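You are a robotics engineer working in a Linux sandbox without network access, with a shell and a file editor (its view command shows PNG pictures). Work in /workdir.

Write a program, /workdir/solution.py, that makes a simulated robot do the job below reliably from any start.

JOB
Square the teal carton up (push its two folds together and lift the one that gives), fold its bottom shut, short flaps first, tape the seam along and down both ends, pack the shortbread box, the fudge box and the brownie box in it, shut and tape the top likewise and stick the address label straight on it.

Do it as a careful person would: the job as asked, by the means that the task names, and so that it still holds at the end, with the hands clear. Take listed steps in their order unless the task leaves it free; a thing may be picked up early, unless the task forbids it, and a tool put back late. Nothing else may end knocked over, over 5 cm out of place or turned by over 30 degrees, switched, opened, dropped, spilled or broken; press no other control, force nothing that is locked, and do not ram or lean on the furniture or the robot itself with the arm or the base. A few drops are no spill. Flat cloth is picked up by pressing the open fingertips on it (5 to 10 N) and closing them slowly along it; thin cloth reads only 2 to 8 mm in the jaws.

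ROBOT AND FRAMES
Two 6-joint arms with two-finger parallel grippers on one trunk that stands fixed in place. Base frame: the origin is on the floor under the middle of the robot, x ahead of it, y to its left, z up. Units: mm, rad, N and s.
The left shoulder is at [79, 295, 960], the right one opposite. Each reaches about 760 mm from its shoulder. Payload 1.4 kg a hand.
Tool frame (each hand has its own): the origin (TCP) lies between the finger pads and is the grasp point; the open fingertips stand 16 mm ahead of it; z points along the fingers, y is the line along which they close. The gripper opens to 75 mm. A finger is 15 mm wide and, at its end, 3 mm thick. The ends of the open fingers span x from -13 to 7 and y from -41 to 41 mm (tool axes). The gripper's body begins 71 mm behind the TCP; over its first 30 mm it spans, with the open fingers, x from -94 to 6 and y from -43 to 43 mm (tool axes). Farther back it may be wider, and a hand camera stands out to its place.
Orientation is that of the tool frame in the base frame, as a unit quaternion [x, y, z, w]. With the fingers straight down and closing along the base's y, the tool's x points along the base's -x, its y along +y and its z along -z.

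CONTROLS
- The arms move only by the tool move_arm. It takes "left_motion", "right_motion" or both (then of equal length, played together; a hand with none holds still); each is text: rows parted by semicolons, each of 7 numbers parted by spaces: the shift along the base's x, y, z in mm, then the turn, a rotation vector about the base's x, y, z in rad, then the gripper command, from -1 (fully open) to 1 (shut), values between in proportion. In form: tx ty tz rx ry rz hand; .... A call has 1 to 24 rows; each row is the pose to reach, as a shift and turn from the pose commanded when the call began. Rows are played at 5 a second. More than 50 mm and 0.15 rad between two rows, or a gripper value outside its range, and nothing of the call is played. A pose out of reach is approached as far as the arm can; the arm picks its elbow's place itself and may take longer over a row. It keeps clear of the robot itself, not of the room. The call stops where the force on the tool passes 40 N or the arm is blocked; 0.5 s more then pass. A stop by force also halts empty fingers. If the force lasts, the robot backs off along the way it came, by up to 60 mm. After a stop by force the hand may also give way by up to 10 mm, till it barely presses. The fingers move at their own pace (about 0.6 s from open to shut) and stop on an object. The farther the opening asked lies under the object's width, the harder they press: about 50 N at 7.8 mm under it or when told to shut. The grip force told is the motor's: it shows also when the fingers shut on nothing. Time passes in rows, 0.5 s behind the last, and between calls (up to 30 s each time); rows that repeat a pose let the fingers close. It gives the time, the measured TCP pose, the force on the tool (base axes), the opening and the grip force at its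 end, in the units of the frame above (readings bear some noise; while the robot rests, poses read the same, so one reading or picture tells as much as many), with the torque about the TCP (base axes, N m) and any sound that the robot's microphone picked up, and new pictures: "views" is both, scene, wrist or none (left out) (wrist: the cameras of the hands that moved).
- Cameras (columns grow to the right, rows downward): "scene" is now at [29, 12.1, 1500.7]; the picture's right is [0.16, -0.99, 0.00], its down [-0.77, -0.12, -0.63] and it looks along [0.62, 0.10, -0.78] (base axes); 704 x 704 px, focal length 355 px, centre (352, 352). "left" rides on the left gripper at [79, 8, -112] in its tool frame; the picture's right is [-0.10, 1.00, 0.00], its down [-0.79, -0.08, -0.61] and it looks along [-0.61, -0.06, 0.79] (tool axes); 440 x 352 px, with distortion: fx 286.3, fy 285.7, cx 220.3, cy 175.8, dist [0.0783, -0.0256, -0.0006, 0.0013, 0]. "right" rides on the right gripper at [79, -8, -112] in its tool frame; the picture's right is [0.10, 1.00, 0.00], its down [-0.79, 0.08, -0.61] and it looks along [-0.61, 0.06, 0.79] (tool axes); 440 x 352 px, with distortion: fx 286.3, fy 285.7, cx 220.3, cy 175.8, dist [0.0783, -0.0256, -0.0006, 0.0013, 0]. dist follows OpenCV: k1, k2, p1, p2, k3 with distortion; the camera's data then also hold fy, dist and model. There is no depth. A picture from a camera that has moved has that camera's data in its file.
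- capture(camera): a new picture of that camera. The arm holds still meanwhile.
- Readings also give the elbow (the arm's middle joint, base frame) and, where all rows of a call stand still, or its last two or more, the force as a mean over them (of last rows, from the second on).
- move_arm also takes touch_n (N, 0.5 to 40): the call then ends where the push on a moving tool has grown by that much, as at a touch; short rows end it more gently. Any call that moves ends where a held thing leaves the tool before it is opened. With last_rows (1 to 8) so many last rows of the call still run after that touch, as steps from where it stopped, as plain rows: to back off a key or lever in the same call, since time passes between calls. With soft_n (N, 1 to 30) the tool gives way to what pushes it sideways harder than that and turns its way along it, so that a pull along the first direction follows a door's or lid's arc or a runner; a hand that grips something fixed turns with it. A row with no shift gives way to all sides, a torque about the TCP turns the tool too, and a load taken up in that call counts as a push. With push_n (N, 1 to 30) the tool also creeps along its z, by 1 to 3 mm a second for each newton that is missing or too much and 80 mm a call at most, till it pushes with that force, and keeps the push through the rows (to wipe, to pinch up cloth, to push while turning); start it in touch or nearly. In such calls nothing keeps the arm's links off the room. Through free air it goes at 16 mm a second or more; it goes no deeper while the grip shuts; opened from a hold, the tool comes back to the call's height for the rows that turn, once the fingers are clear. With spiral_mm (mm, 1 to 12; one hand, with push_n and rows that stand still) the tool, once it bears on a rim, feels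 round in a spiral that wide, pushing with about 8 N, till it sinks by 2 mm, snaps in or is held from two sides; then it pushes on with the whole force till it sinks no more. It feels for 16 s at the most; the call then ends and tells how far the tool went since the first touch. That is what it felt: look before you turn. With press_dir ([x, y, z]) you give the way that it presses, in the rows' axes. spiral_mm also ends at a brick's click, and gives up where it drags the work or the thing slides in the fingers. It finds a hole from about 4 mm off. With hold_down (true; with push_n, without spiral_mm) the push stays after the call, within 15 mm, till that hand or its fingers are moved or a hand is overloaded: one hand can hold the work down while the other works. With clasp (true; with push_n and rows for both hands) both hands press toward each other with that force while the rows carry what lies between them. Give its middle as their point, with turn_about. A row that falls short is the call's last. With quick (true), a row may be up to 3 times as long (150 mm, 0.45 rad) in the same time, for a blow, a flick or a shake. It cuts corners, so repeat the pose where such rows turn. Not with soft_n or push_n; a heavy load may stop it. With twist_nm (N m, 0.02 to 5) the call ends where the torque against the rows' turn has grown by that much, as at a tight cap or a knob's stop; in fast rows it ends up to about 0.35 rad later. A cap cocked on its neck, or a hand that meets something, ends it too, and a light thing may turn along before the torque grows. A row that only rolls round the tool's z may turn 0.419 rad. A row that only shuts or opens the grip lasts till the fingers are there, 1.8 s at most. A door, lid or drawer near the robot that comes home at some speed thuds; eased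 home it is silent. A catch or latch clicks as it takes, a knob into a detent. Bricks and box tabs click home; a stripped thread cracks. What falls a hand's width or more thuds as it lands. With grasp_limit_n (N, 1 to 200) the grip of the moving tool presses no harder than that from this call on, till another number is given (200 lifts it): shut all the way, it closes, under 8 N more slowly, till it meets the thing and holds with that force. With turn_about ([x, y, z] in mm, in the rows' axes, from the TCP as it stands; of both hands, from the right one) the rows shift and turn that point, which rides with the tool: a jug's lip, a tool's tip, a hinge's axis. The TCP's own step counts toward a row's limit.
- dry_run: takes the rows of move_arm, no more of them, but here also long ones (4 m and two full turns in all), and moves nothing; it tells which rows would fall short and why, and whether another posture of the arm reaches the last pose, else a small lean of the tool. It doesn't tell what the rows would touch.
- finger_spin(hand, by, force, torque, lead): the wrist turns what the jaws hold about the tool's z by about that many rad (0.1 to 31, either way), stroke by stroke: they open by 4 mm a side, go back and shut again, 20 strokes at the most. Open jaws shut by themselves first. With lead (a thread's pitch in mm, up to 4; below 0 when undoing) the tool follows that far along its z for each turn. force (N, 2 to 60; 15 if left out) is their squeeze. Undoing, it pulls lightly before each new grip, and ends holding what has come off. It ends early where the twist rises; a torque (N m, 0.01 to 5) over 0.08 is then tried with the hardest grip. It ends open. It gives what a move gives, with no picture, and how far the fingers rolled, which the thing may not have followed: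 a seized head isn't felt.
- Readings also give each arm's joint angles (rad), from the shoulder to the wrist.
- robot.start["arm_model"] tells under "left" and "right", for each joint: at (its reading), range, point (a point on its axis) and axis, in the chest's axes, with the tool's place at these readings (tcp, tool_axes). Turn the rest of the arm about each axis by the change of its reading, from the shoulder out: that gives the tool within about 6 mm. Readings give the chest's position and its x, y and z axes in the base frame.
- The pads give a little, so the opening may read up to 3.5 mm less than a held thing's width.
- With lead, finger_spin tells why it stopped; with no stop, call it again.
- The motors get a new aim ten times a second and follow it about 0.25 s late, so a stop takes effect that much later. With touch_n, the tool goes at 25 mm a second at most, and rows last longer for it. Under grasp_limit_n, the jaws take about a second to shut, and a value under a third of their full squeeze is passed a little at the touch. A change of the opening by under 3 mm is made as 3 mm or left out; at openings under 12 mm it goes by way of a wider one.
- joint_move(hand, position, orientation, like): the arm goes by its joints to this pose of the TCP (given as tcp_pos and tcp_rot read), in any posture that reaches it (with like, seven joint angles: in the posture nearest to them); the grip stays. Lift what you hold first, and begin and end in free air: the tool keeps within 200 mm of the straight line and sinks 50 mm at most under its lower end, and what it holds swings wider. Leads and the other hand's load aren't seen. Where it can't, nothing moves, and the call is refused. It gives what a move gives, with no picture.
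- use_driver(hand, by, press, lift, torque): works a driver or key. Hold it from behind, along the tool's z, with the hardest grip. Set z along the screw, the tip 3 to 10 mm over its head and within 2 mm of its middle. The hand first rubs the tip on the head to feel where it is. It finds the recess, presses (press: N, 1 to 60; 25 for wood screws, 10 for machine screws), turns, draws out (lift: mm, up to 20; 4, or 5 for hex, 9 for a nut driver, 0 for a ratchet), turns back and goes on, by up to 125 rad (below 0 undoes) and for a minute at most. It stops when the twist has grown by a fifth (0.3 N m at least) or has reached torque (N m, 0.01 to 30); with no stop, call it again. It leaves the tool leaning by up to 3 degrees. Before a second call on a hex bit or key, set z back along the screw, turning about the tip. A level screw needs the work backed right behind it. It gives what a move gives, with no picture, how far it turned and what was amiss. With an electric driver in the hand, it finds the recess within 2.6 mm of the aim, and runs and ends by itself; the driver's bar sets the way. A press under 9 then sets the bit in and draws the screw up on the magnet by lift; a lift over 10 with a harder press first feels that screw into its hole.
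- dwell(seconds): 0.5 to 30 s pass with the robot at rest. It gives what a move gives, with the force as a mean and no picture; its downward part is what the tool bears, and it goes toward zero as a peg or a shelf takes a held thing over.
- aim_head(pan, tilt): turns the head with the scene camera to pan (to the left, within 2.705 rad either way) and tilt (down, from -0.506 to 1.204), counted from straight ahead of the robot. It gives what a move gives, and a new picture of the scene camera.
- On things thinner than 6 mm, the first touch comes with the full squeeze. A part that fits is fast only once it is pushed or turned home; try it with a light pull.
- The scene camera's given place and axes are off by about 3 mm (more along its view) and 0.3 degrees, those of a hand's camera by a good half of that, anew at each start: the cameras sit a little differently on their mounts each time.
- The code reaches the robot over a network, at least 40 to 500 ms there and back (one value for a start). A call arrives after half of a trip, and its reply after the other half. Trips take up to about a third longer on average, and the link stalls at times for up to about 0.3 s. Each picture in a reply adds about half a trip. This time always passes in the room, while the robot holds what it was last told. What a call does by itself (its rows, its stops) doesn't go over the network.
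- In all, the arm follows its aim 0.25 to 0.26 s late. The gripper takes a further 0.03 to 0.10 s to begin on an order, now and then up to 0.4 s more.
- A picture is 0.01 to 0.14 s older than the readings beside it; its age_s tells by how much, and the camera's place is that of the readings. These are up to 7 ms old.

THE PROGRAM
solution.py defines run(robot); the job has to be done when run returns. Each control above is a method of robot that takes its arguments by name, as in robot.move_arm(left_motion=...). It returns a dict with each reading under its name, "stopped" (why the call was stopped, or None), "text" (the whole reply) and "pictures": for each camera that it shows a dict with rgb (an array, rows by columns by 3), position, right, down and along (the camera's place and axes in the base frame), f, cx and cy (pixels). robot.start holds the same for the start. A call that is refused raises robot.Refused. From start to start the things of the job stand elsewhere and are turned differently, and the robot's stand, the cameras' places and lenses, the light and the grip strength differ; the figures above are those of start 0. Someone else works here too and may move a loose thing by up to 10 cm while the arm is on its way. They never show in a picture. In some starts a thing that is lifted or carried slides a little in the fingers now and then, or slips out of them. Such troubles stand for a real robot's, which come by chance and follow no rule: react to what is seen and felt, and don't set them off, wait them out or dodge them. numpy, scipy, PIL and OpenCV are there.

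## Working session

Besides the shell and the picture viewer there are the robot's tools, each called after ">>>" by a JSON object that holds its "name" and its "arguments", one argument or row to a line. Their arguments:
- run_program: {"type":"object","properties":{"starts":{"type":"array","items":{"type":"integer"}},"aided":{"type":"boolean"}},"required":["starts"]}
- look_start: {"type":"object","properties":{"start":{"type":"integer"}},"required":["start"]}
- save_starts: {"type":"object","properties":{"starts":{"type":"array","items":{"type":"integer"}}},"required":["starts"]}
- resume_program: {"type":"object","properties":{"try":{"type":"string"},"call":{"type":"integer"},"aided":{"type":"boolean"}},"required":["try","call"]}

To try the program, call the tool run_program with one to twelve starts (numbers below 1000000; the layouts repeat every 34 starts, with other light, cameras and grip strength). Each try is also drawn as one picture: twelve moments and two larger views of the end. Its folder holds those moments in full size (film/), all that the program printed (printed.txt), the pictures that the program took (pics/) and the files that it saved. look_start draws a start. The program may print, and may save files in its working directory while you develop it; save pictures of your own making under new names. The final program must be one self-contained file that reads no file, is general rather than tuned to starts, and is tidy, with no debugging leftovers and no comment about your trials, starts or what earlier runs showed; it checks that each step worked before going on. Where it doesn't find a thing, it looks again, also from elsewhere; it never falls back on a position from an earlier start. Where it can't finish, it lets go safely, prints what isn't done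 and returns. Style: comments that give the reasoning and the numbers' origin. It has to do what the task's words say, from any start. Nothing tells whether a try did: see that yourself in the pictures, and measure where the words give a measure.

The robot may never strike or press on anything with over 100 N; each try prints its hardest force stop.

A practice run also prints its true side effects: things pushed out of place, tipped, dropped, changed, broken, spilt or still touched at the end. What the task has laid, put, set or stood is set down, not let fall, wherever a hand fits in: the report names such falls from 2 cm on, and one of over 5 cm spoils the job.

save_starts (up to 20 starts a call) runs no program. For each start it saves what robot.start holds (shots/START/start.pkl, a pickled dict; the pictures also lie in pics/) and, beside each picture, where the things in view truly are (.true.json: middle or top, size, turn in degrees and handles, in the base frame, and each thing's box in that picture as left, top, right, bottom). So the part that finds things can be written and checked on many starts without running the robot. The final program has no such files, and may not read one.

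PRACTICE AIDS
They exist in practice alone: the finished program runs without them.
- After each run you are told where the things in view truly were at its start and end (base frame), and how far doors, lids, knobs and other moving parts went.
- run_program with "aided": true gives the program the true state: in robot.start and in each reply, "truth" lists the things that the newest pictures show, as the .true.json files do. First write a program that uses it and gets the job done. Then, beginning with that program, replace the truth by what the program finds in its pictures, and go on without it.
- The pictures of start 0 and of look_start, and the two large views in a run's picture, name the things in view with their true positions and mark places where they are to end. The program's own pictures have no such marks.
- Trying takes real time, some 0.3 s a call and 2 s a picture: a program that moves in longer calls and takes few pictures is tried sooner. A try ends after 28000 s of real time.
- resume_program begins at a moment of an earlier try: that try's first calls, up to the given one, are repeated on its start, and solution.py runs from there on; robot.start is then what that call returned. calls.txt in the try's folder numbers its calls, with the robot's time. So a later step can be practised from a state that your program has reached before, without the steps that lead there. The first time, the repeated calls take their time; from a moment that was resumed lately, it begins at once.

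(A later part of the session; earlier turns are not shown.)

```bash
cd /workdir && sed -n 441,870p v2/h_job.py; cat v2/i_run.py
```

```text
        self.c = c = swing_stages(with_flap(c, 0), swing)[-1]
        keys, off = overbend_keys(c, dip, skew, side), arms.goal['left'].but(force=ZERO)
        arms.move(10, left=off, right=keys[0])
        arms.move(left=[off.but(10 * Z - 45 * off.R[:, 2]), off.but(60 * Z - 130 * off.R[:, 2])])
        self.park('left')
        arms.move(10, right=keys[1:])
        arms.wait(8)
        self.c = c = c.but(shear=np.pi / 2)
        key = flap_key(c, dip, skew, side)
        arms.move(10, right=key)
        self.hold('right', CARD, 'flap')
        if fit_carton(self.eyes.look(), with_flap(c, dip), 40, 0.3)[1] < 0.3:
            arms.move(10, right=entry[-1].but(10 * Z))
            raise Trouble('the carton did not open')
        self.stand(key, dip, skew, side)

    def square(self):
        def look():
            """A carton that has left the jaws may lie more or less open, or stand already."""
            lying = self.c.but(turns=0, yaw=-np.pi / 2 if self.c.turns else self.c.yaw, flaps=None)
            states = [with_flap(lying.but(shear=rad(shear)), RAISED) for shear in (2, 25, 45, 65, 85)] + [lying.but(shear=rad(2))]
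            self.see_tumbled(*[c.moved_to(self.c.middle) for c in states + [lying.but(turns=1, shear=rad(85), yaw=self.station[2])]])
            if self.c.shear < rad(20):
                self.make_room()
        self.attempt(lambda: self.c.turns or self.swing(), look=look, tries=5)

    def stand(self, key, dip, skew, side):
        arms, (x, y, yaw) = self.arms, self.station
        for yaw in yaw - rad([0, 12, 24]):  # the wrist may not roll the whole way
            to = self.c.but(turns=1, yaw=yaw + np.pi).moved_to(vec(x, y))
            keys = stand_keys(self.c, key, to, dip, skew, side)
            if solve('right', keys)[2].min() > 0.15:
                break
        arms.move(25, right=keys[:-1])
        arms.move(8, right=keys[-1])
        key = keys[-1].but(force=ZERO, width=50)
        arms.move(15, right=[key.but(width=0), key.but(width=30), key, key.but(-90 * key.R[:, 2])])
        # Half a turn later the carton looks the same, but the flap that was held is now that of the near wall.
        c = folded(to.but(yaw=yaw), ['front'], -0.55 * dip)
        self.see_carton(*[c.but(shear=rad(shear)).moved_to(to.middle) for shear in (88, 78)])

    # ---- folding

    def grip_flap(self, hand, keys):
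        self.reach(**{hand: keys[0]})
        self.carton_unmoved()
        self.arms.move(15, dict(grasp_limit_n=45), **{hand: keys[1:2] + keys[2:3] * 5})
        self.hold(hand, CARD, 'flap')

    def centre(self, slack=1):
        """The standing carton is drawn to the station by a flap."""
        to = self.c.but(yaw=self.station[2]).moved_to(self.station)
        for _ in range(3):
            if norm(self.c.middle - to.middle) < 18 * slack and abs(self.c.yaw - to.yaw) < rad(4) * slack:
                return
            hand, keys, *_ = plan_drag(self.c, to, self.things())
            self.grip_flap(hand, keys)
            self.arms.move(12, **{hand: keys[3:9]})
            self.arms.move(15, **{hand: [keys[9]] * 2 + keys[10:]})
            self.c = to.but(flaps=self.c.flaps)
            self.see_carton()

    def bend(self, wall):
        """A flap keeps 0.58 of the angle at which it was held for some seconds."""
        arms, c = self.arms, self.c
        hand, side, _, v = plan_bend(c, wall, self.things())
        keys = bend_keys(c, wall, v, side)
        self.grip_flap(hand, keys)
        for key, angle in zip(keys[3:8], np.linspace(c.flaps[upper_end(c), wall], v[2], 6)[1:]):
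            with suppress(Short):  # the wrist may be kept a little way off the robot's plate
                arms.move(12, **{hand: key})
            caught = norm(arms.pose(hand)[0] - key.p) > 18
            if caught:
                angle -= rad(12)
                break
        arms.wait(4 if wall in HANDS else 9)
        self.c = folded(c, [wall], max(0.58 * angle, c.flaps[upper_end(c), wall]))
        self.hold(hand, CARD, 'flap')
        rest, loose, away = bend_keys(c, wall, (*v[:2], self.c.flaps[upper_end(c), wall] / 0.58), side)[8:]
        arms.move(15, **{hand: [rest, loose, loose, away]})
        if caught:
            raise Trouble('a flap could not be bent')
        self.see_carton()

    def bend_to(self, wall, enough):
        def look():
            """Seen edge on, a flap's angle hardly shows; a hand's camera looks from the side."""
            self.see_tumbled(*[folded(self.c, [wall], rad(angle)) for angle in (-30, -5, 20, 45)], most=4)
        self.attempt(lambda: self.c.flaps[upper_end(self.c), wall] < enough and self.bend(wall), look=look)

    def fold_short(self):
        """Both short flaps are pushed far into the carton, so that they come to rest level."""
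        arms, c = self.arms, self.c
        v = plan_short(c, self.things())[0]
        self.reach(**{hand: short_key(c, hand, 0, 0, v) for hand in HANDS})
        self.carton_unmoved()
        push, aim, lever = np.full(2, SHORT_NM * 1000 / LEVER), np.full(2, rad(42)), np.full(2, LEVER)
        arms.move(10, **{hand: [short_key(c, hand, rad(24), 0, v), short_key(c, hand, aim[0], 0.8 * push[0], v)] for hand in HANDS})
        passed = [np.zeros(2)] * 4
        for turn in range(20):
            angle, reach = np.transpose([short_state(c, hand, arms.pose(hand)[0]) for hand in HANDS])
            passed.append(angle.copy())
            if ((angle > OVERBENT - rad(5)) | (angle < passed[-5] + rad(2))).all():  # the boxes may stop a flap a little sooner
                break
            if angle.mean() < rad(60):  # so far the pushes are mostly level, and any difference would slide the carton
                angle[:] = angle.mean()
            push = np.clip(push + 4 * (aim - angle) * (turn > 0), 2, np.where(angle > rad(125), 6, 9))
            aim, lever = np.minimum(angle + rad(13), OVERBENT), np.clip(lever + (LEVER - reach) / 2, 42, 75)
            arms.move(10, **{hand: short_key(c, hand, aim[i], push[i], v, lever[i]) for i, hand in enumerate(HANDS)})
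        arms.wait(8)
        keys = {hand: [short_key(c, hand, rad(a), 0, v) for a in (125, 100, 70)] for hand in HANDS}
        arms.move(20, **{hand: k + [k[-1].but(70 * Z)] for hand, k in keys.items()})
        met = angle < OVERBENT + rad(13)  # a hand that has missed its flap overshoots
        for hand, bent in zip(np.array(HANDS)[met], angle[met]):
            self.c = folded(self.c, [hand], max(0.58 * bent, c.flaps[upper_end(c), hand]))
        if angle.min() < rad(110) or not met.all():
            raise Trouble('a short flap did not go down')
        self.c = folded(c, HANDS, np.pi / 2).but(shear=np.pi / 2).moved_to(c.middle)
        self.see_carton()

    def fold(self):
        self.attempt(self.centre)
        for wall in HANDS:
            self.bend_to(wall, rad(60))
        self.attempt(lambda: (self.centre(2), self.fold_short()))
        self.attempt(self.centre)
        self.bend_long()

    def bend_long(self):
        """The long flaps have to lean in so far that the open jaws can straddle both."""
        for wall in long_walls(self.c)[::-1]:
            self.bend_to(wall, rad(36))

    # ---- taping

    def grip_gun(self, key):
        self.arms.move(15, right=[key.but(up * Z, width=48, weight=0) for up in (50, 0)])
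        self.arms.jaws('right', 0, grasp_limit_n=200)
        self.hold('right', HANDLE.size[1], 'tape gun')
        if self.gun_home is None:
            self.gun_home = self.places['tape gun']

    def pivot_gun(self, to):
        self.reach(right=plan_pivot(self.places['tape gun'], to, self.blocks('tape gun'))[0][0].but(70 * Z, width=48))
        before = self.places['tape gun']
        self.look_again('right', 'tape gun')
        # The handle's ends hardly show from here, so only what is seen across it counts.
        along = heading(before[2])
        self.places['tape gun'] -= ((self.places['tape gun'] - before) @ along) * along
        keys = plan_pivot(self.places['tape gun'], to, self.blocks('tape gun'))[0]
        self.grip_gun(keys[0])
        self.arms.move(20, right=keys)
        self.arms.jaws('right', 48)
        self.arms.move(right=keys[-1].but(80 * Z, width=48))
        self.places['tape gun'] = to

    def move_gun(self, to):
        for name in BOXES:
            if name in self.places and self.meets(name, self.gun_room(to)):
                self.clear_away(name, self.keep_clear + self.gun_room(to))
        self.attempt(self.pivot_gun, to, look=lambda: self.locate('tape gun'))

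    def gun_to_work(self):
        if self.gun_work is not None and norm((self.places['tape gun'] - self.gun_work) / (25, 25, 0.2)) > 1:
            self.move_gun(self.gun_work)

    def take_gun(self):
        self.gun_to_work()
        self.reach(right=gun_key(*gun_at(*self.places['tape gun'])).but(80 * Z, width=48, weight=0))
        self.look_again('right', 'tape gun')
        key = gun_key(*gun_at(*self.places['tape gun']))
        self.grip_gun(key)
        self.carried['right'] = ['tape gun', key]
        self.arms.move(18, right=[key.but(weight=2.5)] + [key.but(up * Z) for up in (10, 20, 100)])
        travel(self.arms, self.blocks('tape gun'), {'right': gun_held()}, right=tape_key(self.c, vec(-WALL - 50, 0, -LEG), rad(80)))
        self.hold('right', HANDLE.size[1], 'tape gun')

    def shut_long(self):
        """The left hand's two fingertips straddle both long flaps, press them down and keep them there."""
        arms, things = self.arms, self.things('tape gun')
        travel(arms, self.blocks('tape gun'), left=plan_seam(self.c, things)[0].but(40 * Z, force=ZERO))
        arms.settle('left')
        seen, share = fit_carton(self.eyes.look('left'), self.c, 15, 0.05)
        if share > 0.6:
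            self.c = seen
        if np.ptp(long_edges(self.c)) > 66:
            raise Trouble('the long flaps stand too far apart')
        keys = plan_seam(self.c, things)
        arms.move(10, left=keys[0].but(28 * Z, force=ZERO))
        arms.settle('left')
        arms.move(10, left=keys[0].but(force=ZERO))
        arms.move(8, left=keys)
        view, sunk = self.eyes.look(), keys[-1].p[2] - arms.pose('left')[0][2]
        seen, share = fit_carton(view, folded(self.c, WALLS, np.pi / 2), 25, 0.1)
        if share < 0.45 or abs(sunk - 5) > 12 or stands_up(view, seen) > 0.6:
            raise Trouble('the long flaps are not shut')
        self.c = seen

    def run_tape(self):
        """Up the right end, along the seam and down the left end; the roller's touches tell where the faces are.

        Tells whether the tape was heard to unroll on all three, and the roller kept to its way.
        """
        arms, c, things = self.arms, self.c, self.things('tape gun')
        roller, first, press = Roller(arms, c), rad(85), -5 * Z
        for push in (3.5, 4.5, 5.5):
            for gap in (15, 6):
                roller.go(-WALL - gap, -LEG, first, free='xz')
            roller.go(-WALL, -LEG, first, push * X, 'z')
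            start = roller.place()[0]
            roller.go(start, -25, first, push * X, 'z')
            roller.go(start, -2, first, push * X)
            if roller.has_heard('rip'):
                break
            roller.go(-WALL - 15, -2, first)
        else:
            raise Trouble('the tape does not stick')
        # It is lifted round the corner, since pressing on that would push the carton away.
        roller.go(start - 1, -2, first)
        for x, z, force in ((0, 18, ZERO), (16, 18, ZERO), (16, ROLLER, press / 2), (16, ROLLER, press)):
            roller.go(start + x, z, first + x / 460, force, 'x')
        for x, pitch in ((-75, 95), (-45, 105)):
            roller.go(x, ROLLER, rad(pitch), press, 'x')
        # The tape holds the flaps now; the left hand makes way, and steadies the carton against the tape's pull.
        off = arms.goal['left'].but(force=ZERO)
        roller.insist(8, left=[off, off.but(30 * Z)])
        steady = plan_steady(c, things)[0]
        off = steady.but(force=ZERO)
        travel(arms, things + c.blocks(), left=off.but(25 * Z))
        roller.insist(6, left=[off, steady])
        end, roller.skew = start + 2 * WALL, gun_skew(c)
        for x, pitch in ((0, rad(118)), (40, rad(132)), (75, LAST_PITCH)):
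            roller.go(x, ROLLER, pitch, press, 'x')
        top = roller.place()[2] - ROLLER
        roller.go(end - 24, ROLLER, LAST_PITCH, press)
        good = roller.has_heard('rip') and abs(top) < 10 and abs(roller.place()[1]) < 12
        for x, z, free in ((-22, 15, 'x'), (4, 15, 'xz'), (4, -10, 'xz')):
            roller.go(end + x, top + z, LAST_PITCH, free=free)
        for z in (-10, -18, -26):
            roller.go(end, top + z, LAST_PITCH, -2.5 * X, 'z')
            wall = roller.place()[0]
            roller.go(wall, top + z, LAST_PITCH, -4 * X, 'z')
            if roller.place()[2] < top - 2:
                break
            roller.go(end + 4, top + z, LAST_PITCH)  # it has climbed onto the lid
        end = wall
        for z in (-30, 2 - LEG):
            roller.go(end, top + z, LAST_PITCH, -4 * X)
        good = good and roller.has_heard('rip') and not roller.has_heard('snap') and roller.place()[2] < top + 15 - LEG
        # Tipping the gun back brings its blade onto the tape.
        for pitch in rad([138, 130, 122, 114, 106]):
            roller.go(end, top + 2 - LEG, pitch, -4 * X)
            if roller.has_heard('snap'):
                break
        # The gun goes back over the carton, as far as the arm reaches, before the left hand lets go.
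        back = next((x for x in range(-200, 0, 40) if solve('right', [tape_key(c, vec(x, 0, 70), rad(80))])[2][0] > 0.1), 0)
        with suppress(Trouble):
            roller.go(end + 10, -LEG, pitch + rad(8))
            roller.go(WALL + 40, -LEG, pitch + rad(8))
            roller.go(WALL + 40, 60, rad(110), step=15)
            roller.go(back, 70, rad(80), step=25)
            roller.insist(35, left=[off, off.but(30 * Z)])
            self.park('left')
        self.let_go()
        return good

    def tape(self):
        """A strip that doesn't both feel and look right gets a second one over it."""
        def look():
            self.see_carton(self.c, *[folded(self.c, long_walls(self.c), rad(angle)) for angle in (48, 90)])
            self.locate('tape gun')

        def strip():
            self.bend_long()
            self.take_gun()
            self.shut_long()
            return self.run_tape(), taped(self.see_carton(), self.c)
        if not all(self.attempt(strip, look=look)) and not any(self.attempt(strip, look=look)):
            raise Trouble('the tape does not lie well')

    def put_gun_back(self):
        self.gun_work = None
        self.move_gun(self.gun_home)

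    # ---- turning over and packing

    def see_tumbled(self, *states, most=3):
        """Lying and standing, the carton has nearly the same outline; a second view from elsewhere tells them apart."""
        self.park(blocks=[b for c in states for b in c.blocks()])
        view = self.eyes.look()
        for span, turn in ((90, 0.5), (190, 0.9)):
            fits = sorted([fit_carton(view, c, span, turn) for c in states], key=lambda fitted: -fitted[1])[:most]
            if fits[0][1] > 0.6:
                break
        side = self.look_at(*fits[0][0].middle[:2], 110, 380, [view.eye], [b for c, _ in fits for b in c.blocks()])
        self.c = max(fits, key=lambda fitted: fitted[1] + fit_carton(side, fitted[0], 12, 0.05)[1])[0]
        self.see_carton()

    def lay_down(self, to):
        arms, keys = self.arms, plan_lay_down(self.c, to, self.things())[0]
        self.reach(**{hand: k[0] for hand, k in keys.items()})
        self.carton_unmoved()
        arms.move(8, **{hand: k[1:3] for hand, k in keys.items()})
        self.c = to
        arms.move(5, **{hand: k[3:7] for hand, k in keys.items()})
        arms.wait(1.5)
        if norm(arms.pose('left')[0] - arms.pose('right')[0]) < LONG - 15:
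            raise Trouble('the carton slipped from between the hands')
        arms.move(4, **{hand: k[7] for hand, k in keys.items()})
        arms.move(8, **{hand: k[8:] for hand, k in keys.items()})

    def quarter_turn(self):
        c, (x, y, yaw) = self.c, self.station
        # It is laid with its open end toward the robot, where a hand gets at the upper flap, and well beside the label's feeder.
        feeder = solid('label', self.places['label'])[0].corners()[:, 1].min()
        lying = c.but(turns=2, yaw=-np.pi / 2).moved_to(vec(x + 10, min(y + 15, feeder - LONG / 2 - 40)))
        upright = c.but(turns=3, yaw=yaw).moved_to(self.station)
        if c.turns == 2:
            hand, keys, margin, _ = plan_upright(c, upright, self.things())
            if margin.min() > 5 or norm(c.middle - lying.middle) < 25 and abs(c.yaw - lying.yaw) < 0.2:
                return self.stand_upright(upright, hand, keys)
        return c.turns == 3 or self.lay_down(lying)

    def stand_upright(self, to, hand, keys):
        self.grip_flap(hand, keys)
        self.arms.move(15, **{hand: keys[3:10]})
        self.c = to
        self.hold(hand, CARD, 'flap')
        self.arms.move(6, **{hand: keys[10]})
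        self.arms.move(15, **{hand: keys[11:12] * 2 + keys[12:]})

    def turn_over(self):
        def look():
            self.see_tumbled(*[self.c.but(turns=turns).moved_to(self.c.middle) for turns in range(max(1, self.c.turns - 1), 4)])
        for _ in range(6):
            self.attempt(self.quarter_turn, look=look)
            look()
            if self.c.turns == 3:
                return
        raise Trouble('the carton did not turn over')

    def pack_box(self, name):
        arms, c = self.arms, self.c
        ends = [-self.packed['fudge box']] if name == 'brownie box' else [1, -1]
        for _ in range(4):
            box = box_at(name, *self.places[name])
            (take, end), v, margin = plan_pack(c, box, name, ends, self.things(name))
            if margin.min() > 5:
                break
            self.relay(name, disc(c.middle, 150, 400))
        self.grab('right', name, lambda box: pack_grip(box, name, take, *v))
        keys = [k.but(weight=1.0) for k in pack_keys(c, name, end, *v)]
        travel(arms, self.blocks(name), {'right': box_held(box, pack_grip(box, name, take, *v))}, right=keys[0])
        arms.settle('right')
        self.hold('right', box.size[1], name)
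        arms.move(10, right=keys[1:])
        self.hold('right', box.size[1], name)
        if arms.pose('right')[0][2] > keys[-1].p[2] + 12:
            arms.move(10, right=keys[-2::-1])
            raise Trouble('the %s did not go down in the carton' % name)
        keys = [k.but(weight=0, width=box.size[1] + 7) for k in keys[::-1]]
        self.carried.clear()
        del self.places[name]
        self.packed[name] = end
        arms.move(12, right=keys[:1] * 4 + keys[1:])

    def pack(self):
        def look():
            """A box that has slid out of the jaws may lie in the carton already."""
            self.see_carton()
            if name not in self.packed:
                self.locate(name)
                if self.c.body().distance(vec(*self.places[name][:2], self.c.middle[2])) < 0:
                    self.packed[name] = np.sign((self.places.pop(name) - self.c.middle)[:2] @ self.c.R[:2, 0])
        for name in BOXES:
            self.attempt(self.centre, 1 + bool(self.packed))
            self.attempt(lambda: name in self.packed or self.pack_box(name), look=look)
            self.attempt(self.see_carton)

    # ---- labelling

    def take_label(self):
        self.locate('label')
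        label = label_at(*self.places['label'])
        side, dip, _ = plan_label(label, self.c, self.things('label') + solid('label', self.places['label'])[:1])
        key = pinch_key(label, side, dip)
        self.reach(left=key.but(-40 * key.R[:, 2]))
        self.arms.move(8, left=key)
        self.arms.jaws('left', 0, grasp_limit_n=200)
        self.arms.move(6, left=peel_keys(label, key))
        return side

    def lay_label(self):
        side = self.take_label()
        keys = lay_keys(self.c, side, LAYING)
        self.reach(held={'left': vec([[0, 0, z, 25] for z in (25, 60)])}, left=keys[0])
        self.arms.move(5, left=keys[1:])
        keys = [k.but(width=10) for k in lay_keys(self.c, side, ((78, 8), (100, 10), (120, 50)))]
        self.arms.move(5, left=keys[:1] * 3 + keys[1:])
        return self.see_label()

    def see_label(self):
        """Where the label lies on the lid."""
        view, aim = self.see_carton(), label_place(self.c)

        def label(x, y, yaw):
            return Block((x, y, aim.middle[2]), spin(2, yaw), aim.size)
        for _ in range(2):
            place, share = fit(view, lambda *v: [(label(*v), 'white', '')], vec(*aim.middle[:2], self.c.yaw), 40, 0.5)
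            if share > 0.65:  # the shiny tape alone fits up to a half
                return label(*place)
            view = self.look_at(*aim.middle[:2], aim.middle[2] - TABLE, 260, [view.eye])
        raise Trouble('the label is not on the carton')

    def stick_label(self):
        keys = plan_press(self.attempt(self.lay_label), self.things())[0]
        self.reach(left=keys[0].but(30 * Z, force=ZERO))
        for key in keys:
            off = key.but(force=ZERO)
            self.arms.move(8, left=[off.but(15 * Z), off, key, key, off, off.but(15 * Z)])
        askew = abs(np.degrees(azimuth(self.see_label().R[:, 0]) - self.c.yaw))
        self.park()
        if askew > 8:
            raise Trouble('the label sticks askew by %d degrees' % askew)

    def steps(self):
        return [('look the table over', lambda: self.attempt(self.survey, look=self.find_flat, tries=3)), ('make room', self.make_room), ('square the carton up', self.square),
                ('fold the bottom', self.fold), ('tape the bottom', self.tape), ('turn the carton over', self.turn_over),
                ('pack the boxes', self.pack), ('fold the top', self.fold), ('tape the top', self.tape),
                ('put the tape gun back', self.put_gun_back), ('stick the label on', self.stick_label)]


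def run(robot):
    job = Job(robot)
    steps = job.steps()
    try:
        while steps:
            steps[0][1]()
            del steps[0]
        print('done')
    except Exception as trouble:  # whatever went wrong, the hands have to let go
        print('stopped: %s\nnot done: %s' % (trouble, ', '.join(name for name, _ in steps)))
        for safe_end in (job.let_go, job.park):
            with suppress(Exception):
                safe_end()
```

```bash
cd /workdir && cat v2/f_tape.py
```

```text
# ------------------------------------------------------------------ taping

ROLLER = 12.0
GUN_BALLS = vec([[x, 29, 0, 19] for x in (-280, -250, -220, -190)] + [[0, 0, z, 13] for z in (-17, 17)] + [[-40, 22, 0, 30]]
                + [[-113 + 25 * np.cos(a), 58 + 25 * np.sin(a), 0, 38] for a in rad(np.arange(0, 360, 60))])


def gun_grip(lean, way, along):
    """Fingertips and tool axes, in the gun's axes, for a grip on its handle; way 1 has the camera toward the nose."""
    return vec(along - 235, 29, -17), axes(vec(np.sin(lean), 0, -np.cos(lean)), x=way * X)


GRIP_POINT, GRIP_AXES = gun_grip(rad(10), 1, 52)


def gun_key(roller, G, force=ZERO):
    p, R = roller + G @ GRIP_POINT, G @ GRIP_AXES
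    return Key(p, R, 0, force, cross(roller - p, force) / 1000, GUN_WEIGHT, (GUN_CENTRE - GRIP_POINT) @ GRIP_AXES)


def gun_held():
    return np.column_stack([(GUN_BALLS[:, :3] - GRIP_POINT) @ GRIP_AXES, GUN_BALLS[:, 3]])


def pivot_keys(place, to, way, lean):
    """The gun is turned and slid where it lies."""
    p, R = gun_grip(lean, way, 40)
    return [Key(roller + G @ p + 3 * Z, G @ R) for roller, G in (gun_at(*now) for now in np.linspace(place, to, 9))]


def plan_pivot(place, to, blocks):
    def margins(way, v):
        keys = [k.but(width=48) for k in pivot_keys(place, to, way, *v)[::4]]
        return np.r_[rate({'right': keys + [k.but(70 * Z) for k in keys[::2]]}, blocks, spare=40), 40 - 30 * abs(v[0])]
    way, v, margin = best_of(margins, [(way, [0], [-0.6], [0.6]) for way in (1, -1)], 25)
    return pivot_keys(place, to, way, *v), margin


STATION = vec(475, -135)  # where both arms reach the standing carton best


def work_place(place, leftmost, blocks, flats=()):
    """The wrist can't roll to the working grip until the gun's nose points well to the left; a far gun comes nearer too."""
    def worth(to):
        key = gun_key(*gun_at(*to))
        nose = min(b.distance(gun_at(*to)[0]) for b in blocks) - 10
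        gaps = [footprint(flat).gap(part) + 12 for flat in flats for part in solid('tape gun', to)]
        return merit(np.r_[rate({'right': [key, key.but(100 * Z)]}, blocks, spare=40), nose, gaps]) - norm((to - place) * (0.08, 0.08, 8))
    # It also makes way for the carton, by 90 mm at most: the table goes on for at least 115 mm beyond it.
    ys = np.maximum(np.minimum(place[1] + vec(-90, -60, -30, 0, 35, 70), leftmost), place[1] - 90)
    return max((vec(place[0] - x, y, yaw) for x in (0, 35, 70) for y in set(ys) for yaw in rad(np.arange(35, 100, 8))), key=worth)


def gun_axes(ahead, pitch):
    """The gun standing on its roller; at a pitch over a right angle its handle leans ahead."""
    nose, side = ahead * np.cos(pitch) - Z * np.sin(pitch), cross(Z, ahead)
    return np.column_stack([nose, cross(side, nose), side])


def lid(c):
    """The middle of the seam on a standing carton whose upper flaps are shut."""
    return c.middle + (RIM['long'] + CARD / 2) * Z


WALL = LONG / 2 + CARD + ROLLER  # from the middle of the seam to the roller on an end wall
LEG = 50.0  # of tape down each end
LAST_PITCH = rad(146)  # at less than 135 degrees the blade meets the far wall


def best_yaw(x, y):
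    """With the seam pointing at the left shoulder, the right wrist passes between the body and the left elbow."""
    return azimuth(vec(x, y, 0) - shoulder('left') - 15 * Y)


def gun_skew(c):
    """On a carton that is turned too far to the right, the gun is held askew at the seam's end."""
    return np.clip(best_yaw(*c.middle[:2]) - rad(3) - c.yaw, 0, rad(6))


def tape_axes(c):
    """x along the seam, toward the left end, and z up."""
    return axes(Z, x=-c.R[:, 0])


def tape_key(c, at, pitch, force=ZERO, skew=0.0):
    """The roller at a place and with a force, both in the seam's axes."""
    F = tape_axes(c)
    return gun_key(lid(c) + F @ at, spin(2, skew) @ gun_axes(F[:, 0], pitch), F @ force)


def long_edges(c):
    """Where the free edges of the near and the far long flap stand, across the seam."""
    return vec([side * ((SHORT + CARD) / 2 - FLAP * np.sin(c.flaps[upper_end(c), wall])) for side, wall in zip((-1, 1), long_walls(c))])


def seam_key(c, dip, angle):
    """The left hand's fingertips, one on each long flap 60 mm from its crease, near the left end; at first they are centred on the gap."""
    aside = np.interp(angle, rad([40, 64]), (long_edges(c).mean(), 0))
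    p = lid(c) - 60 * c.R[:, 0] + aside * cross(Z, c.R[:, 0]) + (60 * np.cos(angle) + 7 * np.cos(dip)) * Z
    width = min(75, SHORT + CARD - 120 * np.sin(angle))
    return Key(p, axes(heading(c.yaw, dip), y=cross(Z, c.R[:, 0])), width, -14 * np.sin(angle) * Z)


def plan_seam(c, things):
    def keys(dip):
        return [seam_key(c, dip, angle) for angle in rad([40, 52, 64, 76, 90])]

    def worth(dip):
        return 20 * dip + min(15, rate({'left': keys(dip) + [keys(dip)[0].but(40 * Z, force=ZERO)]}, things).min())
    return keys(max(rad([50, 46, 42, 38, 34, 30]), key=worth))


def stands_up(view, c):
    """How teal the picture is where the near long flap, had the fingers missed it, would show beyond the shut carton."""
    flap = folded(c, WALLS, rad(50)).panels()[upper_end(c), long_walls(c)[0]]
    points = vec([flap.at(x, y, 0) for x in np.linspace(-95, 95, 39) for y in np.linspace(0, 32, 8)])
    return view.amount('teal', points[first_hit(view.eye, points - 15 * Z - view.eye, carton_parts(c))[0] == ''])


def steady_key(c, v):
    """The left hand presses on the far flap, clear of the gun."""
    along, aside, turn, dip, roll = v
    z = heading(c.yaw + turn, dip)
    R = axes(z, y=cross(Z, z)) @ spin(2, roll)
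    return Key(lid(c) - along * c.R[:, 0] + aside * cross(Z, c.R[:, 0]) + R @ (np.clip(3 * R[2], -1, 1) * (7, 3, 0)), R, 0, -13 * Z)


def plan_steady(c, things):
    way = (0, ROLLER, rad(118)), (WALL + 10, 18, LAST_PITCH), (WALL, -LEG, LAST_PITCH)
    keys = [tape_key(c, vec(x, 0, z), pitch, -4 * Z, gun_skew(c)) for x, z, pitch in way]
    body, gun = [c.body()], gun_held()

    def margins(_, v):
        key = steady_key(c, v)
        hand = arm_balls('left', solve('left', [key])[0], np.zeros(1))[0]
        gap = min((cdist(k.p + gun[:, :3] @ k.R.T, hand) - RADII - gun[:, 3:]).min() for k in keys)
        return np.r_[rate({'left': [key] * 3, 'right': keys}, things, lambda i: body, 25), gap]
    choices = [(None, [70, 55, -0.55, 0.55, roll], [20, 40, -1.2, 0.45, -2], [80, 58, 0.3, 1.3, 2]) for roll in (-1.3, -0.5, 0.3)]
    _, v, margin = best_of(margins, choices, 150)
    return steady_key(c, v), margin


class Roller:
    """Leads the gun's roller by the joints' readings, in the seam's axes, and listens to the tape."""

    def __init__(self, arms, c):
        self.arms, self.c = arms, c
        self.offset, self.skew, self.heard = np.zeros(3), 0.0, ''

    def place(self):
        tip, R = self.arms.pose('right')
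        return (tip - R @ GRIP_AXES.T @ GRIP_POINT - lid(self.c)) @ tape_axes(self.c)

    def has_heard(self, sound):
        """Whether that sound was made since the last time of asking."""
        heard, self.heard = self.heard, self.heard.replace(sound, '')
        return sound in heard

    def insist(self, step, **paths):
        """While the tape joins gun and carton there is no way back, so a move that was stopped is made again."""
        for left in (2, 1, 0):
            try:
                return self.arms.move(step, **paths)
            except Trouble as trouble:
                if not left or self.arms.opening('right') < 15 or isinstance(trouble, Short):
                    raise
            finally:
                self.heard += ''.join(line for line in self.arms.reading['text'].splitlines() if line.startswith('heard'))

    def swing(self, angle):
        """Turn the gun about the upright through its roller."""
        key, turn = self.arms.goal['right'], spin(2, angle)
        roller = key.p - key.R @ GRIP_AXES.T @ GRIP_POINT
        self.skew += angle
        with suppress(Short):
            self.insist(30, right=key.but(p=roller + turn @ (key.p - roller), R=turn @ key.R))

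    def go(self, x, z, pitch, force=ZERO, free='', step=8):
        """What the roller misses across the seam, and along the axes named free, is made up for in the next move.

        Where the robot keeps the hand off its other arm or its body, 3 degrees of skew give it 17 mm more room.
        """
        aim = vec(x, 0, z)
        for left in (3, 2, 1, 0):
            try:
                self.insist(step, right=tape_key(self.c, aim + self.offset, pitch, force, self.skew))
                break
            except Short as short:
                if not left:
                    raise
                self.swing(rad(3 if 'other arm' in str(short) else -3))
        self.offset -= 0.6 * (self.place() - aim) * ['x' in free, True, 'z' in free]


def taped(view, c):
    """Whether both ends and the middle of the seam look less teal than the flaps beside them."""
    def teal(x, ys):
        return view.amount('teal', [lid(c) + tape_axes(c) @ vec(x + dx, y, 0) for dx in (-15, 0, 15) for y in ys])
    return all(teal(x, (-8, 0, 8)) < 0.15 + 0.5 * teal(x, (-52, -44, 44, 52)) for x in (-80, 0, 80))


# ---------------------------------------------------------------- labelling

LABEL_ASIDE = 42.0  # from the seam, on the flap toward the robot, as the leaflet shows it
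# The fingertips' way as the label is laid: back from where its far end is to lie, and up from the lid.
LAYING = ((61, 70), (61, 52), (62, 44), (68, 35), (73, 24), (77, 12), (78, 5))


def pinch_key(label, side, dip):
    """The jaws above and below the label's overhanging end, 12 mm in."""
    return Key(label.at(-33, 0, -2), axes(heading(azimuth(label.R[:, 0]), dip), x=side * label.R[:, 1]), 26)


def peel_keys(label, key):
    return [key.but(label.R @ vec(shift), width=0) for shift in ((-5, 0, 10), (-10, 0, 25), (-30, 0, 55), (-50, 0, 75))]


def label_place(c):
    return Block(lid(c) - LABEL_ASIDE * cross(Z, c.R[:, 0]), spin(2, c.yaw), (90, 56, 0.3))


def lay_keys(c, side, way):
    """The label hangs from the jaws; its far end sticks first, and the rest is lowered without slack."""
    place = label_place(c)
    R = axes(heading(c.yaw, rad(30)), x=side * place.R[:, 1])
    return [Key(place.at(45 - back, 0, up), R) for back, up in way]


def plan_label(label, c, things):
    def margins(side, v):
        key = pinch_key(label, side, *v)
        return np.r_[rate({'left': [key.but(-40 * key.R[:, 2]), key, peel_keys(label, key)[-1]]}, things + [c.body()], spare=30),
                     rate({'left': lay_keys(c, side, LAYING[::6])}, things, lambda i: [c.body()], 30), 30 - 60 * abs(v[0] - 0.42)]
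    side, v, margin = best_of(margins, [(side, [0.42], [0.25], [0.55]) for side in (1, -1)], 20)
    return side, v[0], margin


def plan_press(label, blocks):
    """The left hand's fingertips side by side, at three places along the label."""
    def keys(v):
        return [press_key(label.at(x, 0, 0), *v, 26, 6) for x in (30, 0, -30)]

    def margins(v):
        return np.r_[rate({'left': keys(v)[::2] + [k.but(40 * Z, force=ZERO) for k in keys(v)[::2]]}, blocks, spare=25, table=False), 30 * v[1]]
    yaw = azimuth(label.R[:, 0])
    v, margin = best(margins, [yaw, 0.85], [yaw - 0.3, 0.6], [yaw + 0.3, 1.5], 60)
    return keys(v), margin
```

```bash
cd /workdir && cat v2/z_dev.py; sed -n 1,175p v2/e_steps.py
```

```text
import pickle,traceback,builtins
np.set_printoptions(precision=2,suppress=True,linewidth=170)
I=lambda v: ','.join('%d'%round(x) for x in np.ravel(v))
MARK=None; UPTO=99
LOGF=open('log.txt','a'); JOB=[None]; LOOKED=[]; TRUTH={}
def log(*a): builtins.print('%d'%JOB[0].arms.robot.n,*a,file=LOGF,flush=True)
class Count:
    def __init__(s,r,n=0): s.r=r; s.n=n; s.start=r.start; s.Refused=r.Refused
    def __getattr__(s,k):
        def f(**kw):
            s.n+=1; r=getattr(s.r,k)(**kw); h=[l for l in r['text'].splitlines() if l.startswith('heard')]
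            if h and 'rip' not in h[0] or r.get('stopped'): log('   !',r.get('stopped'),*h)
            for l in r['text'].splitlines():
                if 'leant' in l or 'out of reach' in l: log('   !',l[:150])
            if r.get('truth') is not None and k=='capture': TRUTH.clear(); TRUTH.update({t['name']:t for t in r['truth']})
            return r
        return f
CLS={'Key':Key,'Block':Block,'Carton':Carton}
def pack(o):
    if isinstance(o,dict): return {k:pack(v) for k,v in o.items()}
    if isinstance(o,list): return [pack(v) for v in o]
    if type(o).__name__ in CLS: return ('@',type(o).__name__,vars(o))
    return o
def unpack(o):
    if isinstance(o,dict): return {k:unpack(v) for k,v in o.items()}
    if isinstance(o,list): return [unpack(v) for v in o]
    if isinstance(o,tuple) and len(o)==3 and isinstance(o[0],str) and o[0]=='@': x=object.__new__(CLS[o[1]]); x.__dict__.update(o[2]); return x
    return o
def state(job):
    return pack({'arms':{k:v for k,v in vars(job.arms).items() if k not in('robot','reading')},'job':{k:v for k,v in vars(job).items() if k not in('arms','eyes','view')},'error':job.eyes.error,'reading':{k:v for k,v in job.arms.reading.items() if k.startswith(('left_','right_'))}})
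OPP={'front':'back','back':'front','left':'right','right':'left'}
def true_carton(T,c0):
    out=[]
    for swap in (0,1):
        c=c0.but(); P={}; name=lambda w: OPP[w] if swap else w
        for n,t in T.items():
            w=n.split()
            if not n.startswith('teal carton') or 'centre' not in t: continue
            if n.endswith('flap'): k=(TOP if w[3]=='top' else BOTTOM),name(w[2]); c.flaps[k]=rad(t['now']); P[k]=t['centre']
            elif n.endswith('wall'): c.shear=rad(180-t['now'] if w[2]=='back' else t['now']); P[name(w[2])]=t['centre']
            elif n=='teal carton': P[name('front')]=t['centre']
        def res(v):
            B=c.but(x=v[0],y=v[1],yaw=v[2]).panels()
            return np.r_[np.ravel([B[k].middle[:2]-p[:2] for k,p in P.items()]),0.01*(v[0]-c0.x),0.01*(v[1]-c0.y),3*(v[2]-c0.yaw)]
        r=least_squares(res,[c.x,c.y,c.yaw]); out.append((r.cost+50*abs(r.x[2]-c0.yaw),c.but(x=r.x[0],y=r.x[1],yaw=r.x[2])))
    return min(out,key=lambda o:o[0])[1]
def true_pose(T,c0):
    c=Carton(0,0,0,0,np.pi/2); P={}
    for n,t in T.items():
        w=n.split()
        if not n.startswith('teal carton') or 'centre' not in t: continue
        if n.endswith('flap'): k=(TOP if w[3]=='top' else BOTTOM),OPP[w[2]]; c.flaps[k]=rad(t['now']); P[k]=t['centre']
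        elif n.endswith('wall'): P[OPP[w[2]]]=t['centre']
        elif n=='teal carton': P['back']=t['centre']
    if len(P)<3: return None
    B=c.own_panels(); a=vec([B[k].middle-c.rise/2 for k in P]); b=vec(list(P.values()))
    r,e=Rotation.align_vectors(b-b.mean(0),a-a.mean(0)); R=r.as_matrix()
    return b.mean(0)-R@a.mean(0),R,'%d/%.0f'%(len(P),e)
def tell(c):
    e=upper_end(c); return '%s y%.0f t%d s%.0f f%s'%(I(c.middle[:2]),np.degrees(c.yaw),c.turns,np.degrees(c.shear),I(np.degrees([c.flaps[e if c.turns%2 else BOTTOM,w] for w in WALLS])))
def true_place(name):
    T=TRUTH
    if name in BOXES and name in T: return I([*T[name]['centre'],T[name]['yaw'],T[name].get('tilt',0)])
    if name=='label' and 'address label' in T: t=T['address label']; return I([*t['centre'],t['yaw']+90])
    if name=='tape gun' and 'red tape gun' in T: t=T['red tape gun']; return I([*(vec(t['centre'])+spin(2,rad(t['yaw']))@(GUN_CENTRE-vec(-141,46,0))),t['yaw']])
def wrapf(owner,name,after=None,before=None):
    f=getattr(owner,name) if owner else globals()[name]
    def g(*a,**k):
        if before: before(*a,**k)
        r=f(*a,**k)
        if after: after(r,*a,**k)
        return r
    setattr(owner,name,g) if owner else globals().__setitem__(name,g)
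def looked(v,eyes,cam='scene'):
    LOOKED.append(dict(n=eyes.arms.robot.n,cam=cam,truth=dict(TRUTH),state=pickle.dumps(state(JOB[0])),pic={k:(cv2.imencode('.png',np.asarray(x))[1] if k=='rgb' else x) for k,x in eyes.arms.reading['pictures'][cam].items()}))
    pickle.dump(LOOKED[-1],open('look_%04d.pkl'%LOOKED[-1]['n'],'wb')); LOOKED.clear()
wrapf(Eyes,'look',looked)
wrapf(Eyes,'calibrate',lambda r,e,*a: log('calib',tell(r[0]),'true',tell(true_carton(TRUTH,r[0])),I(100*r[1]),e.error['scene'][:3].round(1),*[np.degrees(e.arms.zero[h]).round(1) for h in HANDS]))
wrapf(None,'fit_carton',lambda r,v,c,span,turn: log('  carton',span,'%.2f'%r[1],tell(r[0]),'true',tell(true_carton(TRUTH,r[0]))))
wrapf(None,'fit',lambda r,v,m,around,span,turn: span in(20,30,40) and log('  fit',v.camera,span,I([*r[0][:2],np.degrees(r[0][2])]),'%.2f %.2f'%(r[1],v.coverage(m(*r[0])))))
placed=lambda name: name in JOB[0].places and I([*JOB[0].places[name][:2],np.degrees(JOB[0].places[name][2])])
wrapf(Job,'locate',lambda r,j,name: log('locate',name,placed(name),'true',true_place(name)))
wrapf(Job,'look_again',lambda r,j,h,name,*a: log('again',h,name,placed(name),'true',true_place(name)))
wrapf(Job,'hold',before=lambda j,h,w,what,**k: log('  hold',what,j.arms.opening(h)))
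wrapf(Job,'see_label',lambda r,j: log('label',I([*r.middle[:2],np.degrees(azimuth(r.R[:,0]))]),'carton',tell(j.c),'true',true_place('label')))
wrapf(None,'taped',lambda r,v,c: log('taped',r,*[I([100*v.amount('teal',[lid(c)+tape_axes(c)@vec(x+dx,y,0) for dx in (-15,0,15) for y in ys]) for ys in ((-8,0,8),(-52,-44,44,52))]) for x in (-80,0,80)]))
wrapf(None,'stands_up',lambda r,v,c: log('  stands %.2f'%r))
wrapf(Job,'run_tape',lambda r,j: log('strip good',r))
wrapf(Roller,'go',lambda r,s,x,z,p,*a,**k: log('  roll %d,%d,%d'%(x,z,np.degrees(p)),I(s.place()),*[l[6:] for l in s.arms.reading['text'].splitlines() if l.startswith('heard')]))
for nm in 'slide_flat draw_nearer relay pry_flap swing lay_down stand_upright stand centre bend fold_short pivot_gun take_gun put_back shut_long run_tape pack_box take_label let_go'.split():
    if hasattr(Job,nm): wrapf(Job,nm,before=lambda j,*a,nm=nm: log(nm.upper(),*[x for x in a if isinstance(x,str)]))
for nm,pick in dict(plan_pry=lambda r:I(r[1]),plan_slide=lambda r:I(r[1]),plan_swing=lambda r:(I(np.degrees(r[0][:5])),r[1],I(r[2])),plan_pivot=lambda r:I(r[1]),plan_bend=lambda r:(r[0],I(r[2])),plan_short=lambda r:I(r[1]),plan_lay_down=lambda r:I(r[1]),plan_upright=lambda r:(r[0],I(r[2]),r[3]),plan_steady=lambda r:I(r[1]),plan_rake=lambda r:(r[0],r[1],I(r[2])),plan_pack=lambda r:(r[0],I(r[2])),plan_label=lambda r:(r[0],I(r[2])),plan_relay=lambda r:r and (int(r[0]),r[1],r[2],r[3].round(2).tolist(),I(r[4].middle))).items():
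    wrapf(None,nm,lambda r,*a,nm=nm,pick=pick,**k: log('  ',nm,pick(r)))
VERB=[0]
wrapf(Job,'run_tape',before=lambda j: log('  seam tip',I(j.arms.pose('left')[0]-j.arms.goal['left'].p),j.arms.opening('left'),j.arms.goal['left'].width))
def moved(r,arms,*a,**k):
    if VERB[0]:
        for h in HANDS:
            if h in k: g=arms.goal[h]; p,R=arms.pose(h); log('     ',h,'goal',I(g.p),'miss',I(p-g.p),I(np.degrees(to_vector(R@g.R.T))),'F',I(g.force),'w',arms.opening(h))
        if VERB[0]>1:
            JOB[0].eyes.look(); P=true_pose(TRUTH,JOB[0].c)
            log('        true',P and (I(P[0]),'yaw %d roll %d turn %d'%tuple(np.degrees([azimuth(P[1][:,0]),np.arcsin(P[1][2,0]),np.arctan2(-P[1][2,1],P[1][2,2])])),P[2],[I((arms.pose(h)[0]-P[0])@P[1]) for h in HANDS]))
wrapf(Arms,'move',moved)
wrapf(Job,'see_tumbled',lambda r,j,*a,**k: log('tumbled',tell(j.c)))
wrapf(Job,'let_go',before=lambda *a:VERB.__setitem__(0,0))
wrapf(None,'short_state',lambda r,c,h,tip: log('     ',h[0],I([np.degrees(r[0]),r[1]]),I(JOB[0].arms.goal[h].force)))
def print(*a,**k):
    builtins.print(*a,**k)
    if JOB[0]: log('PRINT',*a)
def run(robot):
    first=0
    if MARK is None: job=Job(Count(robot))
    else:
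        n,first,st=pickle.loads(MARK); st=unpack(st); r=Count(robot,n); r.start={**st['reading'],**robot.start}
        job=Job(r); job.arms.__dict__.update(st['arms']); job.__dict__.update(st['job']); job.eyes.error=st['error']
    JOB[0]=job; done=[]
    if MARK is not None:
        if job.flat is None and first<3: job.choose_places()
        if job.corner is None: job.corner=vec(job.edge,job.places['tape gun'][1]-70)
        if norm(job.arms.goal['left'].p-REST['left'].p)+norm(job.arms.goal['right'].p-REST['right'].p)<2: job.view=job.eyes.look()
        else: job.park(); job.view=job.eyes.look()
    try:
        if 'prelude' in globals(): prelude(job)
        for i,(name,step) in enumerate(job.steps()):
            if first<=i<UPTO:
                log('=====',i,name,job.arms.reading.get('clock')); step(); done.append('%d:%d'%(i+1,job.arms.robot.n))
                pickle.dump((job.arms.robot.n,i+1,state(job)),open('mark_%d.pkl'%(i+1),'wb'))
    except Exception as e:
        print('TROUBLE',repr(e),[(f.name,f.lineno) for f in traceback.extract_tb(e.__traceback__) if f.name not in('g','<lambda>','run','attempt')])
    print(*done)
    job.arms.robot.aim_head(pan=0,tilt=-0.5)


# ------------------------------------------------------------ squaring up

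SLIDE_N = 6.0


def press_key(p, way, dip, width, force):
    """The fingertips side by side on a level surface, pressing down."""
    return Key(p + 7 * np.cos(dip) * Z, axes(heading(way, dip), y=heading(way + np.pi / 2)), width, -force * Z)


def plan_slide(stages, things):
    """Each hand presses on its own half of the flat carton: so far apart, they also turn it."""
    def paths(v):
        return {hand: [press_key(c.middle - 100 * SIDE[hand] * c.R[:, 0], way + c.yaw - stages[0].yaw, dip, 0, SLIDE_N) for c in stages]
                for hand, (way, dip) in zip(HANDS, v.reshape(2, 2))}

    def margins(v):
        ends = {hand: keys[::4] + [k.but(45 * Z, force=ZERO) for k in keys[::4]] for hand, keys in paths(v).items()}
        return np.r_[rate(ends, things, spare=25, table=False), 30 * v[1::2]]
    v, margin = best(margins, [-0.8, 1, 0, 1], [-1.5, 0.6, -1, 0.6], [0.5, 1.5, 1.2, 1.5], 100)
    return paths(v), margin


def flap_hand(c, dip, skew, side):
    """The right hand pointing along the back wall's bottom flap when that is raised by dip; its camera is on the right for side 1."""
    along = c.R @ vec(0, np.cos(dip), -np.sin(dip))
    return axes(along * np.cos(skew) - c.R[:, 0] * np.sin(skew), x=c.R[:, 0] * side)


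def lower_finger(p, R, width, force=ZERO):
    """The key that puts the tip of the lower finger at p."""
    return Key(p + R[:, 1] * np.sign(R[2, 1]) * width / 2, R, width, force)


PRY_X = -77.0  # along the back wall's flap, from its middle: here the front wall's flap lies flat beneath it, 5 mm lower
GRIP_X, GRIP_REACH = -10.0, 25.0


def crease(c, x=GRIP_X):
    return c.at(*(c.rise + (x, -RIM['long'], CARD / 2)))


def raised(c, dip):
    """Unit vectors out along the back wall's bottom flap, and off its outer face."""
    return c.R @ vec(0, -np.cos(dip), np.sin(dip)), c.R @ vec(0, np.sin(dip), np.cos(dip))


def flap_edge(c, angle, x=PRY_X):
    out, off = raised(c, angle)
    return crease(c, x) + FLAP * out - CARD / 2 * off


def flap_key(c, dip, skew, side, x=GRIP_X, reach=GRIP_REACH, width=0.0):
    return Key(crease(c, x) + reach * raised(c, dip)[0], flap_hand(c, dip, skew, side), width)


def pick_flap_keys(c, v, side):
    """The left hand holds the flat carton down; the right lifts the upper flap's edge, bends it and takes it."""
    turn, dip, lift, x, y = v
    z = heading(turn, dip)
    hold = Key(c.at(x, y, CARD), axes(z, y=cross(Z, z)), 75)
    R = flap_hand(c, lift, 0, side)
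    right = [lower_finger(flap_edge(c, 0) + c.R @ vec(0, y, z), R, PRY_WIDTH) for y, z in ((12, 60), (-RUN_UP, -3))]
    right += [lower_finger(flap_edge(c, angle) + 5 * R[:, 2], R, PRY_WIDTH, 5 * Z + 2.5 * c.R[:, 1]) for angle in (0, rad(35))]
    right += [flap_key(c, angle, 0, side, PRY_X, 55).but(torque=-LONG_NM * c.R[:, 0]) for angle in (lift, rad(60))]
    right += [flap_key(c, lift, 0, side, PRY_X, reach, 44) for reach in (55, 84)]
    return {'left': [hold.but(60 * Z)] + [hold.but(force=-HOLD_N * Z - c.R[:, 1])] * 6, 'right': right}


def entry_keys(c, lift, skew, side):
    """The jaws slide over the raised flap, and close in as they near the table."""
    now = -c.flaps[BOTTOM, 'back']
    way = (now, 92, 50), (now, 68, 50), (0.8 * now + 0.2 * lift, 48, 40), ((now + lift) / 2, GRIP_REACH, 22), (lift, GRIP_REACH, 0)
    return [flap_key(c, angle, skew, side, reach=reach, width=width).but(R=flap_hand(c, lift, skew, side)) for angle, reach, width in way]


RAISED, ENOUGH = rad(34), rad(22)  # how far the flap stays up after prying, and how far it has to for the jaws
HOLD_N = 13.0
PRY_WIDTH, RUN_UP = 36.0, 16.0
LONG_NM = 0.4


def swing_stages(c, v):
    """The carton as the left fold is pushed toward the right one and that rises."""
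    shears = np.linspace(max(c.shear, rad(4)), rad(104), 11)
    parts = np.clip(shears / rad(80) - 0.3, 0, 1)
    shifts = np.outer(parts - parts[0], c.R @ vec(v[5], v[6], 0))
    return [c.but(x=c.x + x, y=c.y + y, shear=shear) for shear, (x, y, _) in zip(shears, shifts)]


def swing_keys(c, v, side):
    turn, dip0, dip1, lift, skew = v[:5]
    left, right = [], []
    for now in swing_stages(c, v):
        wall = c.R @ now.rise / SHORT
        push = (5 - 1.1 * now.shear) * cross(c.R[:, 1], wall)
        part = min(1, now.shear / rad(80))
        z = heading(turn, dip0 + (dip1 - dip0) * part)
        R = axes(z, x=cross(z, Z)) @ spin(2, v[7] * (1 - part))  # at first it may be rolled, to pass the label's feeder
        left.append(Key(now.at(-LONG / 2, -20, 0) + 28 * wall - 5 * unit(push), R, 0, push))
        key = flap_key(now, lift, skew, side)
        right.append(key.but(force=-push, torque=cross(left[-1].p - key.p, -push) / 1000))
    return {'left': left, 'right': right}


def overbend_stages(c):
    return [c.but(shear=s) for s in np.linspace(c.shear, rad(135), 4)]


def overbend_keys(c, lift, skew, side):
    keys = []
    for now in overbend_stages(c):
        key, force = flap_key(now, lift, skew, side), -5 * Z - c.R[:, 0] * (now.shear < rad(125))
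        keys.append(key.but(force=force, torque=cross(now.at(-70, -RIM['long'], 0) - key.p, force) / 1000))
    return keys


def with_flap(c, dip):
    return c.but(flaps={**c.flaps, (BOTTOM, 'back'): -dip})


def camera_sides(c):
    """The sides of the right hand's camera at which its wrist can roll to the flap."""
    return [side for side in (1, -1) if inverse('right', crease(c), flap_hand(c, rad(55), 0, side))[1] > 0.05] or [1]


def plan_pry(c, things):
    def margins(side, v):
        # Held far to the side of the wedge the carton would turn, held far behind it, tip up.
        return np.r_[rate(pick_flap_keys(c, v, side), things, table=False), 24 + v[3] / 3, 22 - v[4] / 2, 90 - 85 * v[2]]
    bounds = [*rad([-100, 46, 45]), 20, -10], [*rad([-115, 44, 35]), -30, -30], [*rad([-40, 85, 55]), 25, 20]
    side, v, margin = best_of(margins, [(side, *bounds) for side in camera_sides(c)], 250)
    return pick_flap_keys(c, v, side), margin


def plan_swing(c, things):
    def margins(side, v):
        stages = swing_stages(c, v)
        keys = {h: k[::2] for h, k in swing_keys(c, v, side).items()}
        bent = overbend_stages(stages[-1])
        walls = np.vstack([s.panels()[name].corners() for s in bent[1::2] for name in ('left', (TOP, 'left'), (BOTTOM, 'left'))])
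        return np.r_[rate(keys, things, lambda i: [stages[2 * i].panels()[n] for n in ('left', (BOTTOM, 'left'), (BOTTOM, 'front'))], 35),
                     rate({'right': entry_keys(c, *v[3:5], side)[:1] + overbend_keys(stages[-1], *v[3:5], side)[1::2]}, things),
                     min(b.distance(walls).min() for b in things), v[5] - 25, 50 - abs(v[6]) / 2]
    bounds = [*rad([-100, 38, 28, 28, -30]), 0, 0, 0], [*rad([-35, 85, 70, 50, 30]), 100, 40, 1.6]
    side, swing, margin = best_of(margins, [(side, [*rad([-62, 78, 30, 48, -5]), 95, 0, roll], *bounds) for side in camera_sides(c) for roll in (0, 1.5)], 150)
    return swing, side, margin


# ------------------------------------------------------------- standing up

def hanging(c, key):
    """Corners of a carton held by its flap, in the tool's axes."""
    return (np.vstack([b.corners() for b in c.blocks()]) - key.p) @ key.R


def stand_keys(c, key, to, dip, skew, side):
    """Half a turn of the wrist swings the carton from lying to hanging by its flap, with that end up."""
    flap = with_flap(to, 0.7 * dip).panels()[BOTTOM, 'back']
    along = -flap.R[:, 1]
    R = axes(along * np.cos(skew) - to.R[:, 0] * np.sin(skew), x=to.R[:, 0] * side)
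    end = Key(flap.at(0, GRIP_REACH - FLAP / 2, 0) + GRIP_X * to.R[:, 0], R)
    corners = np.vstack([hanging(with_flap(c, dip), key), hanging(with_flap(c, dip - rad(25)), key)])
    q0, q1 = solve('right', [key, end])[0]
    keys = [key.but(25 * Z)]
    for part in np.linspace(0, 1, 9):
        R = forward('right', q0 + (q1 - q0) * part)[1]
        p = key.p + (end.p - key.p) * part
        p[2] = TABLE + 20 - (corners @ R[2]).min()
        keys.append(Key(p, R, 0, Z))
    return keys + [end.but(force=-2 * Z)]
```

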